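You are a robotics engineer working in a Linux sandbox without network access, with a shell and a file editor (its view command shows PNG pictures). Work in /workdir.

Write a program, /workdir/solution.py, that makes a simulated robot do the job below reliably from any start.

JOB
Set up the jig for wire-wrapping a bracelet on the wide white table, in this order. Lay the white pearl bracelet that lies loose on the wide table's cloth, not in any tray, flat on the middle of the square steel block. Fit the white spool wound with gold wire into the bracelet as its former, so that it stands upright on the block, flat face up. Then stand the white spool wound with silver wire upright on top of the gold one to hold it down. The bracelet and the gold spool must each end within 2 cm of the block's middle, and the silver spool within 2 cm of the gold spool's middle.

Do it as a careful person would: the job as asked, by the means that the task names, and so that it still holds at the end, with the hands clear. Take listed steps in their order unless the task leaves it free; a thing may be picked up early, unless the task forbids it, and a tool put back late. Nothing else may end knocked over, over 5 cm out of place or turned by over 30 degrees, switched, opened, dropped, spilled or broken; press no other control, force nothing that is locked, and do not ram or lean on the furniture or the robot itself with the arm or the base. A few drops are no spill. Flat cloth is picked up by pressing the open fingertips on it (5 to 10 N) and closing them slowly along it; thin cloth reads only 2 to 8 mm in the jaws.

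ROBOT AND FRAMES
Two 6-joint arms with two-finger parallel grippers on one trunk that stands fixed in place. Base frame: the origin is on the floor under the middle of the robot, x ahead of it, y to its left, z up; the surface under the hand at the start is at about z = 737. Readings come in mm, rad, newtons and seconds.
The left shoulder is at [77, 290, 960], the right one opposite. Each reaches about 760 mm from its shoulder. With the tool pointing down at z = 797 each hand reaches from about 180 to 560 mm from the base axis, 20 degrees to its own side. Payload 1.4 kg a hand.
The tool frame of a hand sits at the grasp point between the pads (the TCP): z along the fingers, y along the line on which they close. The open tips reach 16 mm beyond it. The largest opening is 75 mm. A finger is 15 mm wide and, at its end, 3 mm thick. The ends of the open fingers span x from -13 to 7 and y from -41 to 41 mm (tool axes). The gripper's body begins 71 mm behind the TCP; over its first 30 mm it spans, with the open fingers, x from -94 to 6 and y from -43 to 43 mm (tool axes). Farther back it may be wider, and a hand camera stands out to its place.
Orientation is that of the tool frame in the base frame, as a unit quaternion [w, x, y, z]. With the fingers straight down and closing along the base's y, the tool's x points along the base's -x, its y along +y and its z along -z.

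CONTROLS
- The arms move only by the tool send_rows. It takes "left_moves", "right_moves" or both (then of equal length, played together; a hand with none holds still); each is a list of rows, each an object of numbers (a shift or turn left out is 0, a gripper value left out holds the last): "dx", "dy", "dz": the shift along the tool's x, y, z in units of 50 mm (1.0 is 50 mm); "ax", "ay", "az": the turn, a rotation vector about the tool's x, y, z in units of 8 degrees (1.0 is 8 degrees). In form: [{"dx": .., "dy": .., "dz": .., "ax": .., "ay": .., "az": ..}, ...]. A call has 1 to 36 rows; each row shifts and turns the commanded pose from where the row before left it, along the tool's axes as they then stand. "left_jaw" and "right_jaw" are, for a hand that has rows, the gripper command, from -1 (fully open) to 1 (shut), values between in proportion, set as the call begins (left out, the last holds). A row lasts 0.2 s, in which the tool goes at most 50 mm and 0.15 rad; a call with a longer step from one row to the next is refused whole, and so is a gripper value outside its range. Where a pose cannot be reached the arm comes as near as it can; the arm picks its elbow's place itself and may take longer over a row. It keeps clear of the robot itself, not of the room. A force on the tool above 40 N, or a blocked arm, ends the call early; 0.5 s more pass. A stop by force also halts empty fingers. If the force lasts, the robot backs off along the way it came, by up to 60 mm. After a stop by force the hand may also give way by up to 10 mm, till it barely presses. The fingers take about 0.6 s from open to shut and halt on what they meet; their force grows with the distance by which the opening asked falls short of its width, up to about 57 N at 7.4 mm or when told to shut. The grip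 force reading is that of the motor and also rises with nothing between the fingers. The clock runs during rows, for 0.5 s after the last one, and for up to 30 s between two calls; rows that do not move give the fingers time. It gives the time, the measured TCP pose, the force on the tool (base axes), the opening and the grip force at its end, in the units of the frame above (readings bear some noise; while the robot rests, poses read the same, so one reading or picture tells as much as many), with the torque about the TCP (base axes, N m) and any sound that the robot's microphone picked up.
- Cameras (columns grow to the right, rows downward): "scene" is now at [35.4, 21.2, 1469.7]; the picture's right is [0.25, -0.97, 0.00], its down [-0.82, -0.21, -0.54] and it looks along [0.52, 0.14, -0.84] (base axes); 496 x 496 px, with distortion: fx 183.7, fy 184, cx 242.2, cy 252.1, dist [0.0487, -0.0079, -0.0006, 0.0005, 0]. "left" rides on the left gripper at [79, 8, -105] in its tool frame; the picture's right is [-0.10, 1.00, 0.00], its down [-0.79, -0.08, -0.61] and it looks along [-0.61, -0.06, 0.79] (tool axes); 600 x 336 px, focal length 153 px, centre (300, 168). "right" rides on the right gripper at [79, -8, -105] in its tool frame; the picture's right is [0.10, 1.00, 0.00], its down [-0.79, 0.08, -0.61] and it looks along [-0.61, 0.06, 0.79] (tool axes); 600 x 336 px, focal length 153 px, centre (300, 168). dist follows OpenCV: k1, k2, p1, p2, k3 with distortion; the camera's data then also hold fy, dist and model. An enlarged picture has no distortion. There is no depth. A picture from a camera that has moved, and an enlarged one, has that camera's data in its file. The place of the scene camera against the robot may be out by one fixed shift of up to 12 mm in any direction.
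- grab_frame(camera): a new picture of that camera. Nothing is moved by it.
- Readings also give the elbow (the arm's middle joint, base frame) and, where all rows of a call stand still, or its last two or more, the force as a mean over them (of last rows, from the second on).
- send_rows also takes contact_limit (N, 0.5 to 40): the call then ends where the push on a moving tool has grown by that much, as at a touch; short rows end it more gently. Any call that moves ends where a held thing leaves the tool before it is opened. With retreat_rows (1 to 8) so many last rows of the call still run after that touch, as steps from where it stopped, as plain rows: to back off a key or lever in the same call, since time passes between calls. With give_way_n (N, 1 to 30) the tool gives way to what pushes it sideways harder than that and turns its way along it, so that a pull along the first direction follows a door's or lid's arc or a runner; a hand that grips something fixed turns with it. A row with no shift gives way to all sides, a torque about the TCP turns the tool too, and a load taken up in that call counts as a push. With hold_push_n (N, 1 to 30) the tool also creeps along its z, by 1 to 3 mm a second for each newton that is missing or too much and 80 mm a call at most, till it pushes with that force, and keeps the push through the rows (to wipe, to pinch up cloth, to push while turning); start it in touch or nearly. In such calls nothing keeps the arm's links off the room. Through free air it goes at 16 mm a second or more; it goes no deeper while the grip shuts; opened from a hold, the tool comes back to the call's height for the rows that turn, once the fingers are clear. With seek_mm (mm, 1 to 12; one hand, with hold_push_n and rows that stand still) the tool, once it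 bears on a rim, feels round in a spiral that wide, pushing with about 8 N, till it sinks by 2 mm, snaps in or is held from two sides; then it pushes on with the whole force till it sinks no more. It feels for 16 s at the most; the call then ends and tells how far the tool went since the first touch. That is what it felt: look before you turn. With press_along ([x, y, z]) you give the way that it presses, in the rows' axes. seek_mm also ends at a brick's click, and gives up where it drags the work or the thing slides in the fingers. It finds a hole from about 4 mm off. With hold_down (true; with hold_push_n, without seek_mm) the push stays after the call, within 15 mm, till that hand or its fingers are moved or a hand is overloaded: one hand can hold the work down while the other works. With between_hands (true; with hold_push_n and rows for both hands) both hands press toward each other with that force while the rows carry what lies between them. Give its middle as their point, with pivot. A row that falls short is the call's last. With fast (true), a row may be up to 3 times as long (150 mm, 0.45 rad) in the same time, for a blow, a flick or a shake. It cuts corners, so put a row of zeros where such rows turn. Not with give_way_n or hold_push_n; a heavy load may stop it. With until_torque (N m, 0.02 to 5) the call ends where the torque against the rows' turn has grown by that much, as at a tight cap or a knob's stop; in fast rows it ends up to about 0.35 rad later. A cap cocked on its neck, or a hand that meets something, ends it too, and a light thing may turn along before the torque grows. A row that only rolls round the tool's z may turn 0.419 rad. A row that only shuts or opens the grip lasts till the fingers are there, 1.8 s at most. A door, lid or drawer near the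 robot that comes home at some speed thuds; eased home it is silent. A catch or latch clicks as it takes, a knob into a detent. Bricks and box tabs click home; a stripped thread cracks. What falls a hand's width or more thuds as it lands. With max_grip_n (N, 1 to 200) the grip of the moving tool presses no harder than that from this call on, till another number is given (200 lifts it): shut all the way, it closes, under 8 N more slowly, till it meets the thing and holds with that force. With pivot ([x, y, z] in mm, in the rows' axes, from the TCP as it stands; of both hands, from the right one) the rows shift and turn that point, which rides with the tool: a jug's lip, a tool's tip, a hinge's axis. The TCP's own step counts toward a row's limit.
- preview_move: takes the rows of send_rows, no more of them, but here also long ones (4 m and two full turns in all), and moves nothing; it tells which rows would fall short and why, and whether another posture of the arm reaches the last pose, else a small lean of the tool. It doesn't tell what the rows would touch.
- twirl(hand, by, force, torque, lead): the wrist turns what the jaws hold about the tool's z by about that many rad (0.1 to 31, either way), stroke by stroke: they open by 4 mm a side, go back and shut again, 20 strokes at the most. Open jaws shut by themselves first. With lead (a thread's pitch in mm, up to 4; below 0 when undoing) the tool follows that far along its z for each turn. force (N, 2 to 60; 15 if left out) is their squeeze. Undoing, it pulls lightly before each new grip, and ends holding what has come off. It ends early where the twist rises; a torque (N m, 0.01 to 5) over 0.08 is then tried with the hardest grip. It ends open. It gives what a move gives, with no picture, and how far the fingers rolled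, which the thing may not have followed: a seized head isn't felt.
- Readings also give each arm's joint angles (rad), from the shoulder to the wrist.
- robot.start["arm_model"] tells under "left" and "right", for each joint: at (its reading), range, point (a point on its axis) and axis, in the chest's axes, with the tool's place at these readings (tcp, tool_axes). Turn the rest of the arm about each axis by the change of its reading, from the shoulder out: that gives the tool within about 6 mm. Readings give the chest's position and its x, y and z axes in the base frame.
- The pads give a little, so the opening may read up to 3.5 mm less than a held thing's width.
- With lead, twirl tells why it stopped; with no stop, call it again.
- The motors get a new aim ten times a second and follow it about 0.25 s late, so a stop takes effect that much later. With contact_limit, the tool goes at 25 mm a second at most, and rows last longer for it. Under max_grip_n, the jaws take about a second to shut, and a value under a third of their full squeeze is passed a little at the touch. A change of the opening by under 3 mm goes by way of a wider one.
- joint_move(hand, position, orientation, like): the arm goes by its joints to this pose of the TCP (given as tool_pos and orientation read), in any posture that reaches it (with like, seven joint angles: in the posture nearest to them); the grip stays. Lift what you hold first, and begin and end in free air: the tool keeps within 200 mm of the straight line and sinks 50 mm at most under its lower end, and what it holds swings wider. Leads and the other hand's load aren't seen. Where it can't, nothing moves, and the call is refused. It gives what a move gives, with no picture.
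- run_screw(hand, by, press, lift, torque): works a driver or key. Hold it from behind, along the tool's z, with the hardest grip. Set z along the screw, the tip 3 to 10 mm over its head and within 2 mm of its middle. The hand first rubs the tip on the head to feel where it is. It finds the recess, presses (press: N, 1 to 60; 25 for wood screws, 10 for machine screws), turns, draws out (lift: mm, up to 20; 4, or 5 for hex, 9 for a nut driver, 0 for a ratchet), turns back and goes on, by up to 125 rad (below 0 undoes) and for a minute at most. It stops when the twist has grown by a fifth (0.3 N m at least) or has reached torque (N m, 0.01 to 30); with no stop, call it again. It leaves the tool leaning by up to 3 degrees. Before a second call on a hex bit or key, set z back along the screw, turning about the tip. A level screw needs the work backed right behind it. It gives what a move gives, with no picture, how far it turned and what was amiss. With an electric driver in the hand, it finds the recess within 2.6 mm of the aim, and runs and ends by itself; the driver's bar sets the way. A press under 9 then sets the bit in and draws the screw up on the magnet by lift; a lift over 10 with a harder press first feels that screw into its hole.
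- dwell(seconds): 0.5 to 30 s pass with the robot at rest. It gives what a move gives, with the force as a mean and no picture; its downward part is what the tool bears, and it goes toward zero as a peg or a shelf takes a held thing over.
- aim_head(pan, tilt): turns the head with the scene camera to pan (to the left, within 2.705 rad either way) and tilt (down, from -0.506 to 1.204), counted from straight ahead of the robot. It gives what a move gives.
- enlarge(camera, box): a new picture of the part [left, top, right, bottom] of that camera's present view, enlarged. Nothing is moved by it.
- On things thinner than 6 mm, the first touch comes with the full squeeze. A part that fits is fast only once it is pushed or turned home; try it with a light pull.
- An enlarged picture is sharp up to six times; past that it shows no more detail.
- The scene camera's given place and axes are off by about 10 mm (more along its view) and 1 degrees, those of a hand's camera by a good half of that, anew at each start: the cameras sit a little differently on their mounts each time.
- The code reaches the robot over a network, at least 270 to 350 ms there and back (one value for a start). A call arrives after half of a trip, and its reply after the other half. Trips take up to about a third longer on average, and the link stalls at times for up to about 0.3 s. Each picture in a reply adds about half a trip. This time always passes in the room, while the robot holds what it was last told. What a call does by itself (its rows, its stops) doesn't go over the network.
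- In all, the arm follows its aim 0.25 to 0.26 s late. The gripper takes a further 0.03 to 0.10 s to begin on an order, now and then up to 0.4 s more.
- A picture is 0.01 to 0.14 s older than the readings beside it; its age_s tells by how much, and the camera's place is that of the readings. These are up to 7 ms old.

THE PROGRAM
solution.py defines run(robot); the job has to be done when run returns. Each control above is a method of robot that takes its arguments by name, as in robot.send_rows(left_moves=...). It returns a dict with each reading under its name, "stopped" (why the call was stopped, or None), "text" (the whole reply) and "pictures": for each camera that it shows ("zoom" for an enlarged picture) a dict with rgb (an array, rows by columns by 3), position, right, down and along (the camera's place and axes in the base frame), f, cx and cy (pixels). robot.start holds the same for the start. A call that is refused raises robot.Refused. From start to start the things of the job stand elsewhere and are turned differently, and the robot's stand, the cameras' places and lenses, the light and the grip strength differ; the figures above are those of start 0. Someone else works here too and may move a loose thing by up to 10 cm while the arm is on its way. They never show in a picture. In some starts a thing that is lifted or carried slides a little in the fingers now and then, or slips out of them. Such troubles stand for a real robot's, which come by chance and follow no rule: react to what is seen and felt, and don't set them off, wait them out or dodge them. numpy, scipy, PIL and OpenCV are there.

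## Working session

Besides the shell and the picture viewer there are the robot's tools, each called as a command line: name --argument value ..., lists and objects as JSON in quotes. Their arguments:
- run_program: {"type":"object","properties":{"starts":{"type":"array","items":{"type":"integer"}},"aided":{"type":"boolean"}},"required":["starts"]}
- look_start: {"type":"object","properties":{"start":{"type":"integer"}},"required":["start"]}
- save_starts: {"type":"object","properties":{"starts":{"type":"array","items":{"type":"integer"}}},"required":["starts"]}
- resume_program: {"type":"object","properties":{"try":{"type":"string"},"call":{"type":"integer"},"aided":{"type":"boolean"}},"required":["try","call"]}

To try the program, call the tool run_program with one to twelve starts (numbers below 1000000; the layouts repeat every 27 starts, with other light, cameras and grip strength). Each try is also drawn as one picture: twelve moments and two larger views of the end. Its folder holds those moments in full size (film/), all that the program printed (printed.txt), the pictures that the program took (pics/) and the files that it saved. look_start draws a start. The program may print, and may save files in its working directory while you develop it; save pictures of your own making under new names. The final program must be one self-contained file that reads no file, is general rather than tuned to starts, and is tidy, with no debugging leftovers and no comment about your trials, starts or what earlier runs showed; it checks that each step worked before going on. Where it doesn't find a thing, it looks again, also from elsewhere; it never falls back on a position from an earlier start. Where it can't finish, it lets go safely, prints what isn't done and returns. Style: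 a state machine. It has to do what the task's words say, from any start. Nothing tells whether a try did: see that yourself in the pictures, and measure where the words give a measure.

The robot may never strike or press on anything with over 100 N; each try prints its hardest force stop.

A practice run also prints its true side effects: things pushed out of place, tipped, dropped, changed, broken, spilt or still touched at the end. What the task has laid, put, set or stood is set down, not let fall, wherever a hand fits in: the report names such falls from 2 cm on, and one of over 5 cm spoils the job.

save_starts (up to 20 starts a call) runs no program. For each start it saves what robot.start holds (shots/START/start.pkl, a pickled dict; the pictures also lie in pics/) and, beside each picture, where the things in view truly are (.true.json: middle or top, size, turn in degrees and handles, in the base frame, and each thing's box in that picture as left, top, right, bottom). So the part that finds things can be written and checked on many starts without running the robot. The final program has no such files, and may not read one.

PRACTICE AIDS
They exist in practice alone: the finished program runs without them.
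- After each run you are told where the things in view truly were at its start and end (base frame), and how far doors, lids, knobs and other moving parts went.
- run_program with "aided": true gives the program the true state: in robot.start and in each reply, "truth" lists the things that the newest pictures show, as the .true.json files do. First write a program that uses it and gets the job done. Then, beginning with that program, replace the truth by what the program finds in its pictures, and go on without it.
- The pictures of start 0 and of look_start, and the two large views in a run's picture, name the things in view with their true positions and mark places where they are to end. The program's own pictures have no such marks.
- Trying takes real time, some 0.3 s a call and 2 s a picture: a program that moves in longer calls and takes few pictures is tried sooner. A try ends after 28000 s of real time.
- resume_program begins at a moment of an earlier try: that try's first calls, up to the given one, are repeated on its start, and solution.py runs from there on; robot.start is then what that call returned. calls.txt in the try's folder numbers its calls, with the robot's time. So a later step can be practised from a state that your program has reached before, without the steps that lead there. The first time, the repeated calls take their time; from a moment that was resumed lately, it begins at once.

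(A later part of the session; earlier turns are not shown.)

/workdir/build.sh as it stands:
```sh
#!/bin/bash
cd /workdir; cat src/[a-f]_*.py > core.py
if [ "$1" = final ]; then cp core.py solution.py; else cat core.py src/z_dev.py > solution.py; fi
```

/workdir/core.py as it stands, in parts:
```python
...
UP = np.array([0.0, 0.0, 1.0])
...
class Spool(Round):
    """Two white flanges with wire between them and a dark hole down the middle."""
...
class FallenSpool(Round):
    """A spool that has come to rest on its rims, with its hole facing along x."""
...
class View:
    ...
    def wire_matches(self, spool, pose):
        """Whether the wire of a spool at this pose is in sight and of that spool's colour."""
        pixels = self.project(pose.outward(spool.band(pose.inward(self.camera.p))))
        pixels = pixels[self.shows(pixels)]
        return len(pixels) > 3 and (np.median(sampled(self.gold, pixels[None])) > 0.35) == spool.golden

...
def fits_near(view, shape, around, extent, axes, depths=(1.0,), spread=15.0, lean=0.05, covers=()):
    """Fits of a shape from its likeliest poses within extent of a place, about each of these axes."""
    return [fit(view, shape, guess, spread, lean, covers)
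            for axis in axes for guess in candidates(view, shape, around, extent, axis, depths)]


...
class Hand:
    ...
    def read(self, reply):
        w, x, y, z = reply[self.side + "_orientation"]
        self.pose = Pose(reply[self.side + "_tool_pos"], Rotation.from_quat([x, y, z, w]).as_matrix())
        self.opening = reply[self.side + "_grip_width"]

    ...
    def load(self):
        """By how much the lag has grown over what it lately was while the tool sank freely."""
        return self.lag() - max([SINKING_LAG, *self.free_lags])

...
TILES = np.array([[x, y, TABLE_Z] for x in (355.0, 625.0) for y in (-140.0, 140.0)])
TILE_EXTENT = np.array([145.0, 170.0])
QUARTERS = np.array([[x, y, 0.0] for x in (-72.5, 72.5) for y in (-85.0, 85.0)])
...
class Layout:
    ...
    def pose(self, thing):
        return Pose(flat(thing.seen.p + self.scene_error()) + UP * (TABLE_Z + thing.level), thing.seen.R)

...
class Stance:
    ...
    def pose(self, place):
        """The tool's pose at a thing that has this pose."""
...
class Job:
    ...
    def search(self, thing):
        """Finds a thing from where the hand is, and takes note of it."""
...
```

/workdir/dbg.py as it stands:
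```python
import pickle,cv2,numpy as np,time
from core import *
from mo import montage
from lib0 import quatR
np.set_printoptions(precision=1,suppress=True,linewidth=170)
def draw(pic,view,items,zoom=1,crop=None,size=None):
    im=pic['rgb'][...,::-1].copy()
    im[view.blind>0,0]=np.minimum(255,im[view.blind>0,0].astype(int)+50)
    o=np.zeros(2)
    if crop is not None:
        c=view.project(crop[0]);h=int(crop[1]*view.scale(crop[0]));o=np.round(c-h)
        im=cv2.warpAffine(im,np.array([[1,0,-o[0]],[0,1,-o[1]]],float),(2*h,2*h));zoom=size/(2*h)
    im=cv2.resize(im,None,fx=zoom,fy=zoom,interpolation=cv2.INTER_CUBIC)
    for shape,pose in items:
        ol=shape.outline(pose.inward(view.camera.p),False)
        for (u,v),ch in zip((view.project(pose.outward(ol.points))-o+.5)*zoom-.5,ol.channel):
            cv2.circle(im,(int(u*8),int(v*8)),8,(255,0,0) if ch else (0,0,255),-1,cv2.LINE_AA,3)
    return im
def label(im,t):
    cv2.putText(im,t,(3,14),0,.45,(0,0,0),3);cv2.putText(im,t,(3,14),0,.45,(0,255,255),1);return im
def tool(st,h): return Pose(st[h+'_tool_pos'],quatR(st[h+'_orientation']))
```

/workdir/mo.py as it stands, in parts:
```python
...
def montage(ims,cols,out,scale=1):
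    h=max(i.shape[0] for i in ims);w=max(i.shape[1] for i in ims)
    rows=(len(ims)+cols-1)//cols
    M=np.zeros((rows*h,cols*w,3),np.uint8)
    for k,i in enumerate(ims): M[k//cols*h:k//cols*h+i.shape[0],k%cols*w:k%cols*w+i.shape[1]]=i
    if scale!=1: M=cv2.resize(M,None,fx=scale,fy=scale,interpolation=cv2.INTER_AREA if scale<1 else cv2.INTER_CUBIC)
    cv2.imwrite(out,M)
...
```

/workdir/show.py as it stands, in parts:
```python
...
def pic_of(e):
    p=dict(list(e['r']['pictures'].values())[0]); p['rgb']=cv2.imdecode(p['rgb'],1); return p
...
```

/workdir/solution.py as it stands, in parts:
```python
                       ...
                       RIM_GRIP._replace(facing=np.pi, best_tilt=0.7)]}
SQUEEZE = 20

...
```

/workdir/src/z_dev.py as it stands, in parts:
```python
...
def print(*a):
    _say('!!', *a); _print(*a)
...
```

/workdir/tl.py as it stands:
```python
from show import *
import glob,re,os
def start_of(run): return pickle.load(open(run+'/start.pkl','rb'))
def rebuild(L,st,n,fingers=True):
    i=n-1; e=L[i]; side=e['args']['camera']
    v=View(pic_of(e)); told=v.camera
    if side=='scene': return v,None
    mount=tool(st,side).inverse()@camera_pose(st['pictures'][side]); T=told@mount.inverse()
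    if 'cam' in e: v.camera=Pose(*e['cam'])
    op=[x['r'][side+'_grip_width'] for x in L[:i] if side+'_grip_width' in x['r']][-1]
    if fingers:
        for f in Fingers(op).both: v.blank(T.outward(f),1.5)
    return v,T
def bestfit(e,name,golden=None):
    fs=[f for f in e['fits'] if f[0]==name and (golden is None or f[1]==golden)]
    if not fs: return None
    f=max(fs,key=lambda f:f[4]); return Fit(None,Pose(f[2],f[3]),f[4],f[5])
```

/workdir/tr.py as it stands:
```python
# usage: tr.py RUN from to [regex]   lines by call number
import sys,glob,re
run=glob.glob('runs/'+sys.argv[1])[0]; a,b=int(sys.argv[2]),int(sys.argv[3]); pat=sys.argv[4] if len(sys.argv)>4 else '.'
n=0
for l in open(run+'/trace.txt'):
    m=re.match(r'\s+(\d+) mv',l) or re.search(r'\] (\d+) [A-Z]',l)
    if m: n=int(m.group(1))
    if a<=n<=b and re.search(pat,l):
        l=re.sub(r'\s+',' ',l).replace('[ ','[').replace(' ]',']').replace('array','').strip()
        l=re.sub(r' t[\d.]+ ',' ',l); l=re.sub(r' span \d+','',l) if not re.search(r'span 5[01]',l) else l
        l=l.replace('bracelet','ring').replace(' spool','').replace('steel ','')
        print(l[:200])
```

View /workdir/runs/023_start3/film.png

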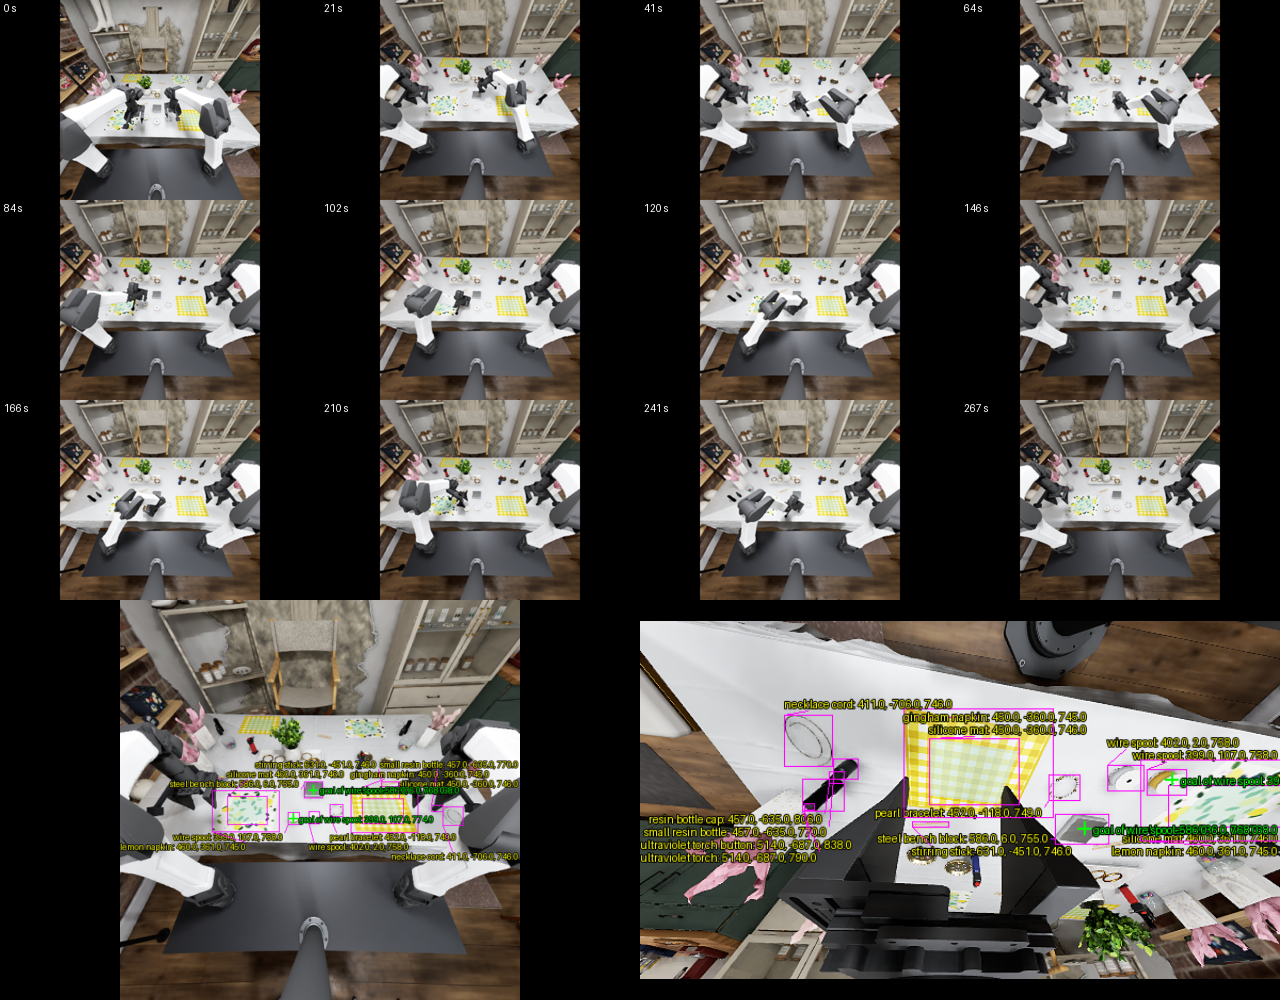

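```bash
cd /workdir; python tr.py 023_start3 30 42; python tr.py 023_start3 150 160; python tr.py 023_start3 66 73; python show.py 023_start3 3 0.7 34 36 70 73 155 98 105 116 
```

```text
30 mv r p [407. 5. 773.6] d [0.1 -0.1 0.] lag [1. 2.3 4.7] F [-1.4, -0.9, 2.1] w 74.9 0.1
31 mv r p [407. 5. 773.6] d [0. 0. 0.] lag [0.7 2. 5.2] F [-0.8, -0.2, 2.2] w 74.9 0.1
32 mv r p [406.6 4. 770.8] d [-0.4 -1. -2.8] lag [-0. 0.7 3.] F [-1.6, -1.0, 1.6] w 74.9 0.0
33 mv r p [407.5 4.9 771.] d [0.9 0.9 0.2] lag [-0.2 0. 2.] F [-1.9, -2.1, 2.2] w 74.9 0.0
track silver [410.7 9.5 744.2] lean [0.7 2.] 34 Sp0.61/1.0
== grasp silver
35 mv r p [407.6 5. 771.] d [1.2 0.2 0.] lag [-0.1 0.1 2.] F [-2.0, -1.6, 1.4] w 54.6 16.4
held [13.8 0.4 23.7] lean [0.8 2.] 36 Sp0.65/0.8 Sp0.66/0.8 Sp0.65/0.8 Sp0.28/0.9
== lift silver
37 mv r p [405.1 3.6 802.9] d [-1.6 -1.1 32.] lag [0. 0. 0.] F [-2.4, -2.3, 1.1] w 33.8 0.2 stopped in row 6 (right hand): the held thing left the tool; the commanded pose is now the measured one
!! lift: the right arm stopped: stopped in row 6 (right hand): the held thing left the tool; the commanded pose is now the measured one
== recover silver
38 mv r p [405.2 3.5 802.9] d [0.1 -0.1 0.] lag [0. 0. 0.] F [-0.8, -0.7, 0.6] w 18.9 0.1 stopped in row 1 (right hand): the held thing left the tool; the commanded pose is now the measured one
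!! recover: the right arm stopped: stopped in row 1 (right hand): the held thing left the tool; the commanded pose is now the measured one
== recover silver
39 mv r p [405.4 3.4 803.1] d [0.2 -0.1 0.2] lag [0.2 -0.1 0.2] F [0.6, 0.1, 0.0] w 0.1 37.9
40 mv r p [405.3 3.4 803.] d [-0.1 0. -0.1] lag [0.1 -0.1 0.1] F [-0.2, 0.2, 0.1] w 75.4 0.0
41 mv r p [404.5 2.2 836.4] d [-0.8 -1.2 33.4] lag [-0.7 -1.3 -8.6] F [-0.1, 0.6, -2.7] w 75.4 0.0
search silver [406.9 8.5 743.3] lean [0.8 1.] 42 Sp0.14/1.0 Fa0.16/1.0 Fa0.09/1.0 Fa0.13/1.0 Fa0.14/1.0 mount [-6.3 3.9 11.7]
== revisit silver
== survey silver
150 mv l p [407.4 -3.8 777.9] d [0.5 0.1 -4.6] lag [2.3 3. 2.] F [-0.7, 0.6, 2.3] w 74.5 0.1
151 mv l p [407.7 -3.8 777.] d [0.3 0. -0.9] lag [2.7 3.3 1.8] F [-0.4, 0.2, 2.3] w 74.5 0.0
152 mv l p [406.8 -3.9 775.7] d [-0.9 -0.1 -1.3] lag [2.2 3.5 1.4] F [-1.3, 1.8, 1.7] w 74.5 0.1
track silver [411.4 -7.2 746.4] lean [2.3 -1.2] 153 Sp0.55/1.0
== grasp silver
154 mv l p [406.8 -3.9 775.6] d [-0. 0.7 -0.7] lag [2.2 3.5 1.3] F [-1.2, 1.1, 1.5] w 54.0 16.1
held [17. -0.6 24.9] lean [-0.2 -0.2] 155 Sp0.62/0.8 Sp0.62/0.8 Sp0.61/0.8 Sp0.27/0.9
== lift silver
156 mv l p [404.4 -1.9 804.4] d [-2.4 2.8 28.1] lag [-0.2 5.5 -8.3] F [2.4, -2.1, -3.0] w 45.2 0.1
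157 mv l p [405.8 -3.1 806.3] d [1.4 -1.2 1.9] lag [0. 0. 0.] F [2.6, -1.9, 0.3] w 30.3 0.1 stopped in row 1 (left hand): the held thing left the tool; the commanded pose is now the measured one
!! lift: the left arm stopped: stopped in row 1 (left hand): the held thing left the tool; the commanded pose is now the measured one
== recover silver
158 mv l p [405.4 -3.5 806.2] d [-0.4 -0.4 -0.1] lag [-0.4 -0.4 -0.1] F [-0.9, 0.1, 0.8] w 8.6 0.0
159 mv l p [405.3 -3.4 806.3] d [-0.1 0.1 0.1] lag [-0.5 -0.3 0.] F [0.8, -1.6, -1.0] w 75.3 0.1
160 mv l p [402.6 -0.4 836.6] d [-2.7 3. 30.3] lag [-3.2 2.7 -8.2] F [-0.8, 0.1, -2.4] w 75.3 0.1
66 mv l p [462.1 122.1 775.6] d [-1.1 -0.7 -1.3] lag [5.2 1.3 5.2] F [-0.9, 1.0, 0.6] w 75.0 0.2
67 mv l p [461.7 122.7 774.] d [-0.4 0.6 -1.6] lag [4.8 1.4 4.5] F [-1.0, 0.7, 2.3] w 75.0 0.1
track gold [467.5 120.4 744.8] lean [2.3 -1.] 68 Sp0.55/1.0
== grasp gold
69 mv l p [462.4 123.7 773.8] d [0.4 1.4 -0.6] lag [5.5 2.4 4.3] F [0.6, -0.7, 0.1] w 54.7 15.8
held [16. -0.6 25.1] lean [0. 0.] 70 Sp0.56/0.8 Sp0.56/0.8 Sp0.56/0.8 Sp0.37/0.9
== lift gold
71 mv l p [454.1 125.2 801.7] d [-8.2 3.2 27.2] lag [-2.8 3.9 -7.3] F [-0.5, 1.6, -2.0] w 54.7 16.4
72 mv l p [454.4 125.8 813.3] d [0.3 0.6 11.6] lag [-2.5 4.5 -9.2] F [0.4, 0.5, -2.3] w 54.7 16.3
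held [18.5 0.3 22.1] lean [1. 1.4] 73 Sp0.49/0.8 Sp0.49/0.8 Sp0.49/0.8 Sp0.30/0.9
```

View /workdir/v/m.png

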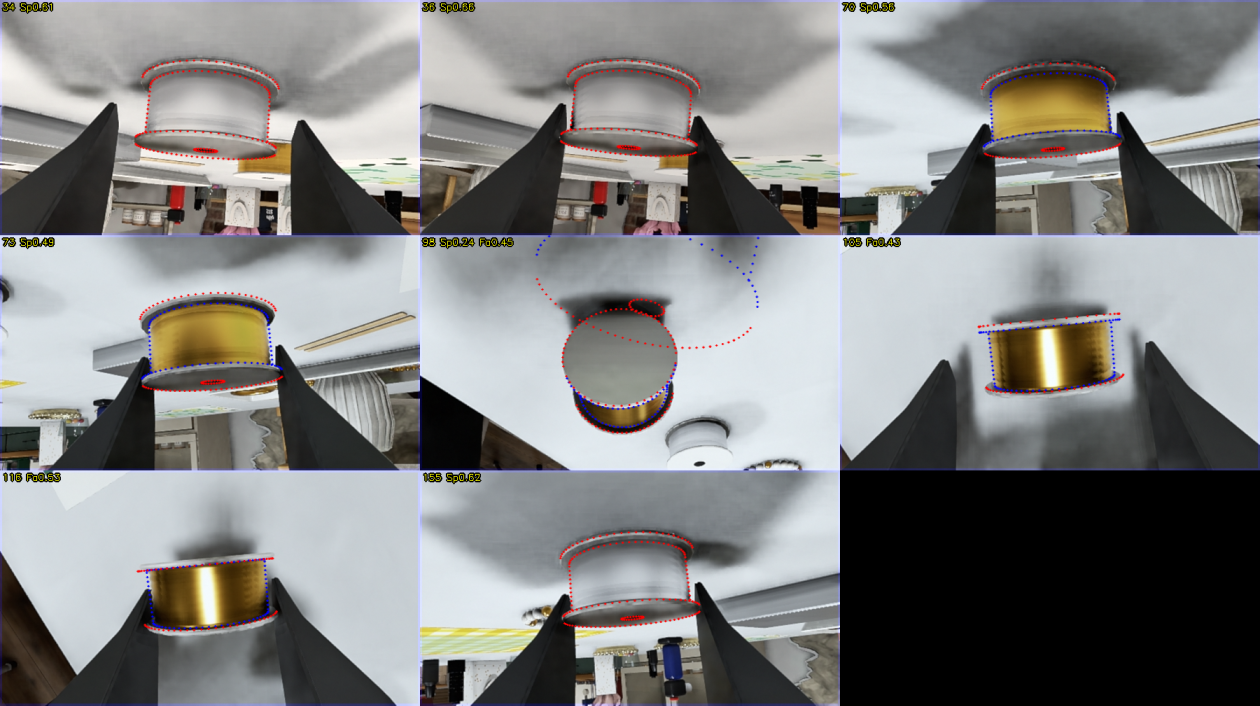

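```bash
cd /workdir; cat > t_slip.py <<'E'
import glob,re
for run in sorted(glob.glob('runs/0[12]*')):
    try: ls=open(run+'/trace.txt').read().split('\n')
    except: continue
    out=[]; cur=None; ch=''
    for l in ls:
        m=re.match(r'choose (\w+).* (left|right) tilt (-?\d+)',l)
        if m: ch=f"{m.group(1)[0]}{m.group(3)}"
        if l.startswith('LAY'): ch=l[4]+'46'
        if l.startswith('== lift'): out.append(ch); t0=tl
        m=re.search(r' t([\d.]+) p',l)
        if m: tl=float(m.group(1))
        if l.startswith('!!') and 'left the tool' in l and out and '!' not in out[-1]: out[-1]+=f'!({tl-t0:.0f}s {l[3:8]})'
    if out: print(run[5:],' '.join(out))
E
python t_slip.py; python tr.py 023_start3 95 130 | cut -c1-130
```

```text
015_start0 b-4 g12!(7s carry) g12 s12!(4s lift:) s12
015_start3 b30 g24 s32
015_start5 b-4 g30 g12 g12!(7s put_a) g12 b-4 g12 g12 b-4 g12!(6s carry) g12!(11s carry) g14 s12
015_start6 b-6 g28 s28
021_start3 b30 g24!(8s carry) g24 g32 g32 g30 g32 g32
021_start5 b-4 g30 g14 g12 g12 b32 g12 g12 g12 g12
022_start10 b-12 g18 b-14 g16 g26 b-16 g18 g18 b-16 g16 g18 b-4 g18 g16 b-14 g18 g18 b26 g20 s24
022_start11 b-4 g30 s22
022_start12 b-4 g38!(7s carry) g34 s12
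022_start13 b-18 g16 s24
022_start14 b-4 g14 s12
022_start15 b30 g26 g32 s34 s34
022_start16 b-4 g18 s12!(14s carry) s12 s12 s12 s12 b-4 g12
022_start9 b32 b34 g12 g24 s30
023_start3 s46!(3s lift:) g46 g40 s46!(4s lift:)
97 mv l p [414.2 141.3 868.9] d [85.7 -260.5 -127.1] lag [0.5 5.4 1.6] F [-3.7, 0.6, -0.8] w 74.8 0.0
search gold [400.2 120.8 738.9] lean [2.3 -1.3] 98 Sp0.09/1.0 Fa0.45/1.0 Fa0.45/1.0 Fa0.45/1.0 Fa0.45/1.0 mount [0.1 2.7 10.2]
== descend gold
99 mv l p [399.7 106.9 812.1] d [-13.4 -33.8 -57.6] lag [5.6 -1.6 5.1] F [0.1, 0.6, 2.1] w 74.8 0.1
track gold [404.8 120.8 750.6] lean [1.2 -0.6] 100 Fa0.44/1.0
101 mv l p [399.1 108.1 810.] d [0.5 1.1 -2.] lag [5.1 -0.5 2.9] F [0.5, -0.4, 0.8] w 74.8 0.0
102 mv l p [397.1 110.2 804.7] d [-2. 2.1 -5.3] lag [3.7 0.2 4.4] F [-1.1, 1.4, 0.8] w 74.8 0.0
103 mv l p [397.3 109.9 802.6] d [0.2 -0.3 -2.1] lag [2.9 1.3 4.1] F [-2.8, 2.8, 0.9] w 74.8 0.1
104 mv l p [398.1 109.2 800.3] d [0.8 -0.7 -2.3] lag [2.8 1.7 3.5] F [-2.1, 1.9, 1.1] w 74.8 0.1
track gold [404.6 120.5 750.6] lean [1. -0.5] 105 Fa0.43/1.0
106 mv l p [400.4 108. 787.7] d [3.3 -1.3 -12.6] lag [3.5 -1.6 4.9] F [-1.2, 0.9, 2.0] w 74.8 0.0
107 mv l p [398.8 109.6 786.2] d [-1.6 1.6 -1.5] lag [3.9 -1.2 4.] F [-0.7, -0.4, 1.3] w 74.8 0.0
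108 mv l p [398.7 109.7 785.9] d [-0.1 0.1 -0.3] lag [4.2 -0.7 4.9] F [0.2, -0.2, 1.5] w 74.8 0.0
109 mv l p [397.8 110.1 783.5] d [-0.9 0.4 -2.4] lag [3.6 0.1 3.8] F [-1.8, 1.3, 2.2] w 74.8 0.0
110 mv l p [398.1 109.6 782.] d [0.3 -0.5 -1.5] lag [2.9 0.8 2.8] F [-1.4, 1.8, 2.6] w 74.8 0.0
track gold [404.6 120.8 749.5] lean [1.3 -0.7] 111 Fa0.44/1.0
== grasp gold
112 mv l p [398.5 110. 781.6] d [1.1 -0.1 -0.2] lag [3.3 1.2 2.4] F [-0.2, -1.8, -0.2] w 54.0 16.4
held [-4.7 0.6 35.1] lean [-0.7 -0.5] 113 Fa0.43/0.8 Fa0.44/0.8 Fa0.43/0.8 Fa0.50/0.8
== lift gold
114 mv l p [396.7 112.5 807.8] d [-1. 2.1 26.5] lag [1.5 3.7 -8.1] F [-0.9, 1.2, -2.2] w 54.0 16.8
115 mv l p [396.4 112.2 818.4] d [-0.3 -0.3 10.6] lag [1.2 3.4 -7.3] F [0.0, 0.4, -2.1] w 54.0 16.5
held [-5.7 -0. 33.9] lean [-1.2 0.7] 116 Fa0.53/0.8 Fa0.53/0.8 Fa0.47/0.9 Fa0.47/0.9
== stand_up gold
117 mv l p [407. 140.5 839.6] d [11.6 27.8 21.3] lag [0.6 5. 0.3] F [-7.6, -0.3, 0.2] w 54.0 16.0
== put_aside gold
118 mv l p [411.6 110. 816.4] d [4.6 -30.5 -23.2] lag [2.6 5. 2.] F [-5.3, 1.5, -0.8] w 54.0 16.3
119 mv l p [407.2 100.7 788.2] d [-4.4 -9.3 -28.2] lag [4.6 4.2 0.7] F [-0.6, 0.0, 0.8] w 54.0 16.1
120 mv l p [407.7 102.5 785.8] d [0.5 1.8 -2.4] lag [3.2 2.7 -0.3] F [-1.1, -0.9, 0.7] w 54.0 15.9
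121 mv l p [406. 103.9 783.3] d [-1.7 1.4 -2.5] lag [3.1 3.6 0.8] F [-6.0, 0.9, 1.1] w 54.0 15.8
122 mv l p [403.5 104.3 779.2] d [-2.5 0.4 -4.1] lag [1.8 3.7 -0.7] F [-2.5, -1.2, 0.6] w 54.0 16.0
123 mv l p [402.1 104.2 775.6] d [-1.4 -0.1 -3.6] lag [2.4 3. -0.3] F [-2.8, 0.5, 0.4] w 54.0 15.9
124 mv l p [400.4 103.7 773.] d [-1.7 -0.5 -2.6] lag [2.5 2. 0.7] F [-4.4, 0.2, 0.9] w 54.0 15.9
125 mv l p [400.7 104. 772.8] d [0.3 0.3 -0.2] lag [4.1 1.9 3.2] F [-1.6, 0.5, 3.2] w 54.0 16.3
126 mv l p [400.8 103.7 772.6] d [0.1 -0.3 -0.2] lag [5.4 1.3 5.3] F [-0.4, 0.4, 2.6] w 54.0 16.2
== release gold
127 mv l p [401.5 104.4 772.7] d [0.7 0.7 0.1] lag [0.7 0.7 0.1] F [-0.5, -0.2, 0.4] w 54.0 16.3
128 mv l p [401.7 104.8 772.7] d [0.2 0.4 0.] lag [0.9 1.1 0.1] F [0.1, -0.9, 0.3] w 74.5 0.0
129 mv l p [399.4 106.3 821.1] d [-2.3 1.5 48.4] lag [-1.4 2.6 -6.6] F [2.8, -0.5, -2.7] w 74.5 0.1
== revisit gold
== survey gold
130 mv l p [401.5 105.7 869.5] d [2.1 -0.6 48.4] lag [0.7 2. -5.5] F [0.4, 0.4, -0.7] w 74.5 0.1
```

```bash
cd /workdir; cat slips.py; grep -h "SPOOL_GRIP = " runs/*/solution.py | sort | uniq -c; grep -l "left the tool" runs/*/printed.txt; grep -h -B3 "^!!.*left the tool" runs/015_start0/trace.txt | cut -c1-170
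```

```text
import sys,glob,re
for run in sorted(glob.glob('runs/'+sys.argv[1])):
    cur=None
    for l in open(run+'/trace.txt'):
        if l.startswith('== grasp'): cur=[l.split()[2]]
        elif cur is not None and l.startswith('  held') and len(cur)<4: cur.append(re.sub(r'\s+',' ',l[7:l.index(']')+1]))
        elif cur is not None and (l.startswith('== release') or l.startswith('!!')):
            print(run[5:],*cur,'SLIP '+l.split()[1] if 'left the tool' in l else l.strip()[:50] if l[0]=='!' else ''); cur=None
      1 SPOOL_GRIP = Grip(25 * UP, (0.0,), 6.5, None, 0.07, 0.21, FULL_OPENING, (18.0, 1.5), (44.0, 60.0))
     19 SPOOL_GRIP = Grip(25.0, (0.0,), 6.5, 0.07, 0.21, FULL_OPENING, (18.0, 1.5), (44.0, 60.0), 20)
     15 SPOOL_GRIP = Grip(25.0, (0.0,), 6.5, 0.07, 0.21, FULL_OPENING, (44.0, 60.0), 20)
      1 SPOOL_GRIP = Grip(np.array([-1.0, 0.0, 6.5]), 25.0, (0.0,), FULL_OPENING, (44.0, 60.0), 20)
runs/007_start3/printed.txt
runs/012_start0/printed.txt
runs/015_start0/printed.txt
runs/015_start5/printed.txt
runs/021_start3/printed.txt
runs/022_start12/printed.txt
runs/022_start16/printed.txt
runs/023_start3/printed.txt
  held [-0.8  0.3 22.5] lean [1.1 1.9] 106 Sp0.64/0.9
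== carry gold spool
   107 mv l t150.2 p [453.2  -3.6 800.3] d [-80.1 -98.   -7.3] lag [0. 0. 0.] F [-6.5, 4.8, -0.8] w 36.6 0.1 span 446 stopped in row 8 (left hand): the held thing left th
!! carry: the left arm stopped: stopped in row 8 (left hand): the held thing left the tool; the commanded pose is now the measured one
--
  held [ 1.3  0.2 29.3] lean [-0.3 -0.5] 227 Sp0.63/0.9
== lift silver spool
   228 mv r t309.8 p [359.4  33.  802.9] d [-3.2 -3.1 30.8] lag [0. 0. 0.] F [-1.2, -0.8, 0.4] w 33.9 0.1 span 451 stopped in row 6 (right hand): the held thing left the 
!! lift: the right arm stopped: stopped in row 6 (right hand): the held thing left the tool; the commanded pose is now the measured one
```

```bash
cd /workdir; sed -i 's/^SQUEEZE = 20/SQUEEZE = 45/' solution.py; grep -n "^SQUEEZE" solution.py
```

```text
846:SQUEEZE = 45
```

run_program --starts '[3]' --aided true

```text
start 3: the program ran to its end; ended at 291 s after 181 calls; force stops 0; side effects: none; picture: runs/024_start3/film.png
truly, at the start (base frame, mm): pearl bracelet middle [452.0, -118.0, 749.0], turned -126.0 degrees; steel bench block middle [586.0, 6.0, 755.0], turned 176.0 degrees; wire spool middle [461.0, 125.0, 758.0], turned 70.0 degrees; wire spool middle [411.0, 6.0, 758.0], turned -142.0 degrees; silicone mat middle [450.0, -360.0, 746.0], turned -1.0 degrees; gingham napkin middle [450.0, -360.0, 745.0], its own corners [[324.0, -507.0, 745.0], [569.0, -513.0, 745.0], [576.0, -213.0, 745.0], [331.0, -207.0, 745.0]], 100% lying open; silicone mat middle [460.0, 361.0, 746.0], turned 7.0 degrees; lemon napkin middle [460.0, 361.0, 745.0], its own corners [[334.0, 214.0, 745.0], [579.0, 208.0, 745.0], [586.0, 508.0, 745.0], [341.0, 514.0, 745.0]],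 100% lying open; stirring stick middle [647.0, 163.0, 746.0], turned 25.0 degrees; stirring stick middle [662.0, 170.0, 746.0], turned 25.0 degrees
truly, at the end (base frame, mm): pearl bracelet middle [452.0, -118.0, 749.0], turned -126.0 degrees; steel bench block middle [586.0, 6.0, 755.0], turned 176.0 degrees; wire spool middle [397.0, 109.0, 758.0], turned 4.0 degrees; wire spool middle [396.0, 49.0, 758.0], turned -170.0 degrees; silicone mat middle [450.0, -360.0, 746.0], turned -1.0 degrees; gingham napkin middle [450.0, -360.0, 745.0], its own corners [[324.0, -507.0, 745.0], [569.0, -513.0, 745.0], [576.0, -213.0, 745.0], [331.0, -207.0, 745.0]], 100% lying open; silicone mat middle [460.0, 361.0, 746.0], turned 7.0 degrees; lemon napkin middle [460.0, 361.0, 745.0], its own corners [[334.0, 214.0, 745.0], [579.0, 208.0, 745.0], [586.0, 508.0, 745.0], [341.0, 514.0, 745.0]], 100% lying open; resin bottle cap middle [457.0, -635.0, 806.0], turned -17.0 degrees; small resin bottle middle [457.0, -635.0, 770.0], turned -17.0 degrees; ultraviolet torch button middle [514.0, -687.0, 838.0], slid to -0.0 (shut 0.0, open 2.0); ultraviolet torch button middle [513.0, 692.0, 838.0], slid to -0.0 (shut 0.0, open 2.0); stirring stick middle [631.0, -451.0, 746.0], turned 13.0 degrees; resin bottle cap middle [572.0, 653.0, 806.0], turned 39.0 degrees; ultraviolet torch middle [514.0, -687.0, 790.0], turned 48.0 degrees; ultraviolet torch middle [513.0, 692.0, 790.0], turned 61.0 degrees
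truly, parts that move: ultraviolet torch button slides from 0 (shut) to 2 (open) mm: -0 at the start, -0 to -0 on the way, -0 at the end
lift: the right arm stopped: stopped in row 6 (right hand): the held thing left the tool; the commanded pose is now the measured one
Not done: placing the gold spool, the silver spool, the bracelet.
```

```bash
cd /workdir; ls runs | tail -3; python tr.py 024_start3 0 200 'held|!!|LAY|choose|FALLEN' | cut -c1-150; python tr.py 024_start3 35 38
```

```text
022_start9
023_start3
024_start3
scene silver [566.5 -26.] FALLEN 87 q 0.43 other 0.30
choose silver right tilt 48 swing 0 0.0 spot [440. 0. 745.] [([592.5, 11.3]), ([459.1, -112.7]), ([465.8, 130.1]), ([566.5, -26.])] [0. 0. 0.]
LAY silver [421.1 -2.8 757.6] [421.1 0. 745.]
held [15.8 0.3 24.5] lean [0.6 2.] 35 Sp0.68/0.8 Sp0.69/0.8 Sp0.69/0.8 Sp0.25/0.9
36 mv r p [403.1 3.6 803.9] d [-3.6 -1.9 31.2] lag [0. 0. 0.] F [-2.1, -3.1, -0.1] w 4.4 0.1 stopped in row 6 (right hand): the held thing left the to
!! lift: the right arm stopped: stopped in row 6 (right hand): the held thing left the tool; the commanded pose is now the measured one
LAY gold [465.8 130.1 745.] [401.5 120. 745.]
held [18.4 -0.6 24.4] lean [0.1 0.] 68 Sp0.56/0.8 Sp0.57/0.8 Sp0.57/0.8 Sp0.38/0.8
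held [20.9 0.8 21.3] lean [1.4 0.8] 71 Sp0.49/0.8 Sp0.49/0.8 Sp0.48/0.8 Sp0.29/0.8
scene gold [399.9 133.3] FALLEN 66 q 0.41 other 0.29
choose gold left tilt 40 swing 0 0.0 spot [403.3 105. 745.] [([595.9, 5.9]), ([462.5, -118.]), ([403.3, 127.9]), ([404.9, 0.2])] [3.4 -5.4 0.]
held [-7. 0.2 37.5] lean [-2. -0.8] 105 Fa0.53/0.8 Fa0.52/0.8 Fa0.53/0.8 Fa0.48/0.8
held [-7. 0.1 37.5] lean [-1.1 -0.] 108 Fa0.50/0.8 Fa0.50/0.8 Fa0.51/0.8 Fa0.47/0.8
LAY silver [404.9 0.2 745.] [404.9 0. 745.]
held [16.9 -0.7 25.3] lean [-0. -0.3] 152 Sp0.64/0.8 Sp0.64/0.8 Sp0.64/0.8 Sp0.24/0.9
held [17.9 -0.8 24.3] lean [0.5 0.7] 155 Sp0.53/0.8 Sp0.53/0.8 Sp0.53/0.8 Sp0.28/0.9
!! Not done: placing the gold, the silver, the ring.
held [15.8 0.3 24.5] lean [0.6 2.] 35 Sp0.68/0.8 Sp0.69/0.8 Sp0.69/0.8 Sp0.25/0.9
== lift silver
36 mv r p [403.1 3.6 803.9] d [-3.6 -1.9 31.2] lag [0. 0. 0.] F [-2.1, -3.1, -0.1] w 4.4 0.1 stopped in row 6 (right hand): the held thing left the tool; the commanded pose is now the measured one
!! lift: the right arm stopped: stopped in row 6 (right hand): the held thing left the tool; the commanded pose is now the measured one
== recover silver
37 mv r p [402.9 3.7 803.9] d [-0.2 0.1 0.] lag [-0.2 0.1 0.] F [-1.1, -0.3, 0.3] w 0.4 41.7
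38 mv r p [402.8 3.8 803.9] d [-0.1 0.1 0.] lag [-0.3 0.2 0.] F [0.4, -0.2, 0.2] w 74.8 0.0
```

```bash
cd /workdir; ./build.sh; cat > t_fp.py <<'E'
from tl import *
# all scene surveys: best fallen fits for silver and gold, with their places
ims=[]
for run in sorted(glob.glob('runs/02[234]_*')):
    L=load(run); st=start_of(run)
    ns=[e['n'] for e in L if e['call']=='enlarge' and e['args']['camera']=='scene']
    groups=[ns[i:i+4] for i in range(0,len(ns),4)]
    sel=groups[:1]+groups[2:3]+groups[3:4]*('start16' in run or '023' in run)
    for g in sel:
        views=[rebuild(L,st,n)[0] for n in g]; out=[]
        for golden in (False,True):
            W=FallenSpool(Spool(golden))
            fs=[(f,k) for k,(v,tile) in enumerate(zip(views,TILES)) for q in QUARTERS for f in fits_near(v,W,tile+q,TILE_EXTENT/2,[UP],spread=(15,15,1),lean=0.01) if f.seen>.3 and v.wire_matches(W,f.pose)]
            fs.sort(key=lambda f:-f[0].quality)
            out.append(' '.join(f"{f.quality:.2f}@{f.pose.p[0]:.0f},{f.pose.p[1]:.0f}" for f,k in fs[:2]))
            if fs and fs[0][0].quality>0.29:
                f,k=fs[0]; ims.append(label(draw(pic_of(L[g[k]-1]),views[k],[(W,f.pose)],crop=(f.pose.p+UP*28,60),size=210),f'{run[5:8]}_{run.split("start")[1]} {g[0]} {f.quality:.2f}'))
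        print(run[5:],g[0],' | '.join(out),flush=True)
montage(ims,6,'v/m.png',1.0)
E
python t_fp.py
```

```text
022_start10 5 0.19@227,264 0.19@206,65 | 0.14@526,-185 0.13@525,-222
022_start10 199 0.22@523,42 0.20@529,68 | 0.13@526,-185 0.13@525,-222
022_start11 5 0.21@498,47 0.18@498,47 | 0.19@226,189 0.16@555,-235
022_start11 75 0.25@531,17 0.23@531,16 | 0.18@226,192 0.16@218,-184
022_start12 5 0.26@573,-137 0.24@647,14 | 0.14@248,17 0.14@238,69
022_start12 101 0.23@520,12 0.21@485,-12 | 0.16@249,17 0.15@238,69
022_start13 5 0.22@431,-119 0.19@210,-107 | 0.14@547,-249 0.14@546,-286
022_start13 173 0.28@545,-9 0.22@582,-18 | 0.15@547,-249 0.14@546,-286
022_start14 5 0.29@559,-200 0.21@761,210 | 0.15@442,-284 0.14@413,-284
022_start14 75 0.29@488,-70 0.22@458,46 | 0.15@442,-284 0.14@413,-284
022_start15 5 0.25@764,-275 0.18@395,-134 | 0.18@340,-295 0.13@340,-275
022_start15 147 0.24@595,10 0.24@596,11 | 0.18@340,-295 0.13@340,-275
022_start16 5 0.28@548,-116 0.18@524,17 | 0.15@230,-273 0.15@221,20
022_start16 131 0.22@363,-15 0.20@377,-74 | 0.17@221,143 0.17@221,20
022_start16 173 0.34@462,41 0.21@363,-15 | 0.17@221,143 0.16@221,22
022_start9 5 0.16@512,155 0.15@410,78 | 0.20@213,10 0.15@210,9
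022_start9 117 0.22@610,-66 0.17@566,-60 | 0.17@213,4 0.17@210,10
023_start3 7 0.43@566,-26 0.38@575,-26 | 0.16@349,-301 0.14@349,-266
023_start3 93 0.43@566,-26 0.38@575,-26 | 0.42@405,129 0.16@349,-301
023_start3 134 0.43@566,-26 0.38@576,-26 | 0.16@349,-301 0.14@349,-265
024_start3 7 0.43@566,-26 0.38@576,-26 | 0.17@349,-302 0.14@350,-265
024_start3 88 0.43@566,-26 0.38@575,-26 | 0.41@400,133 0.16@349,-302
```

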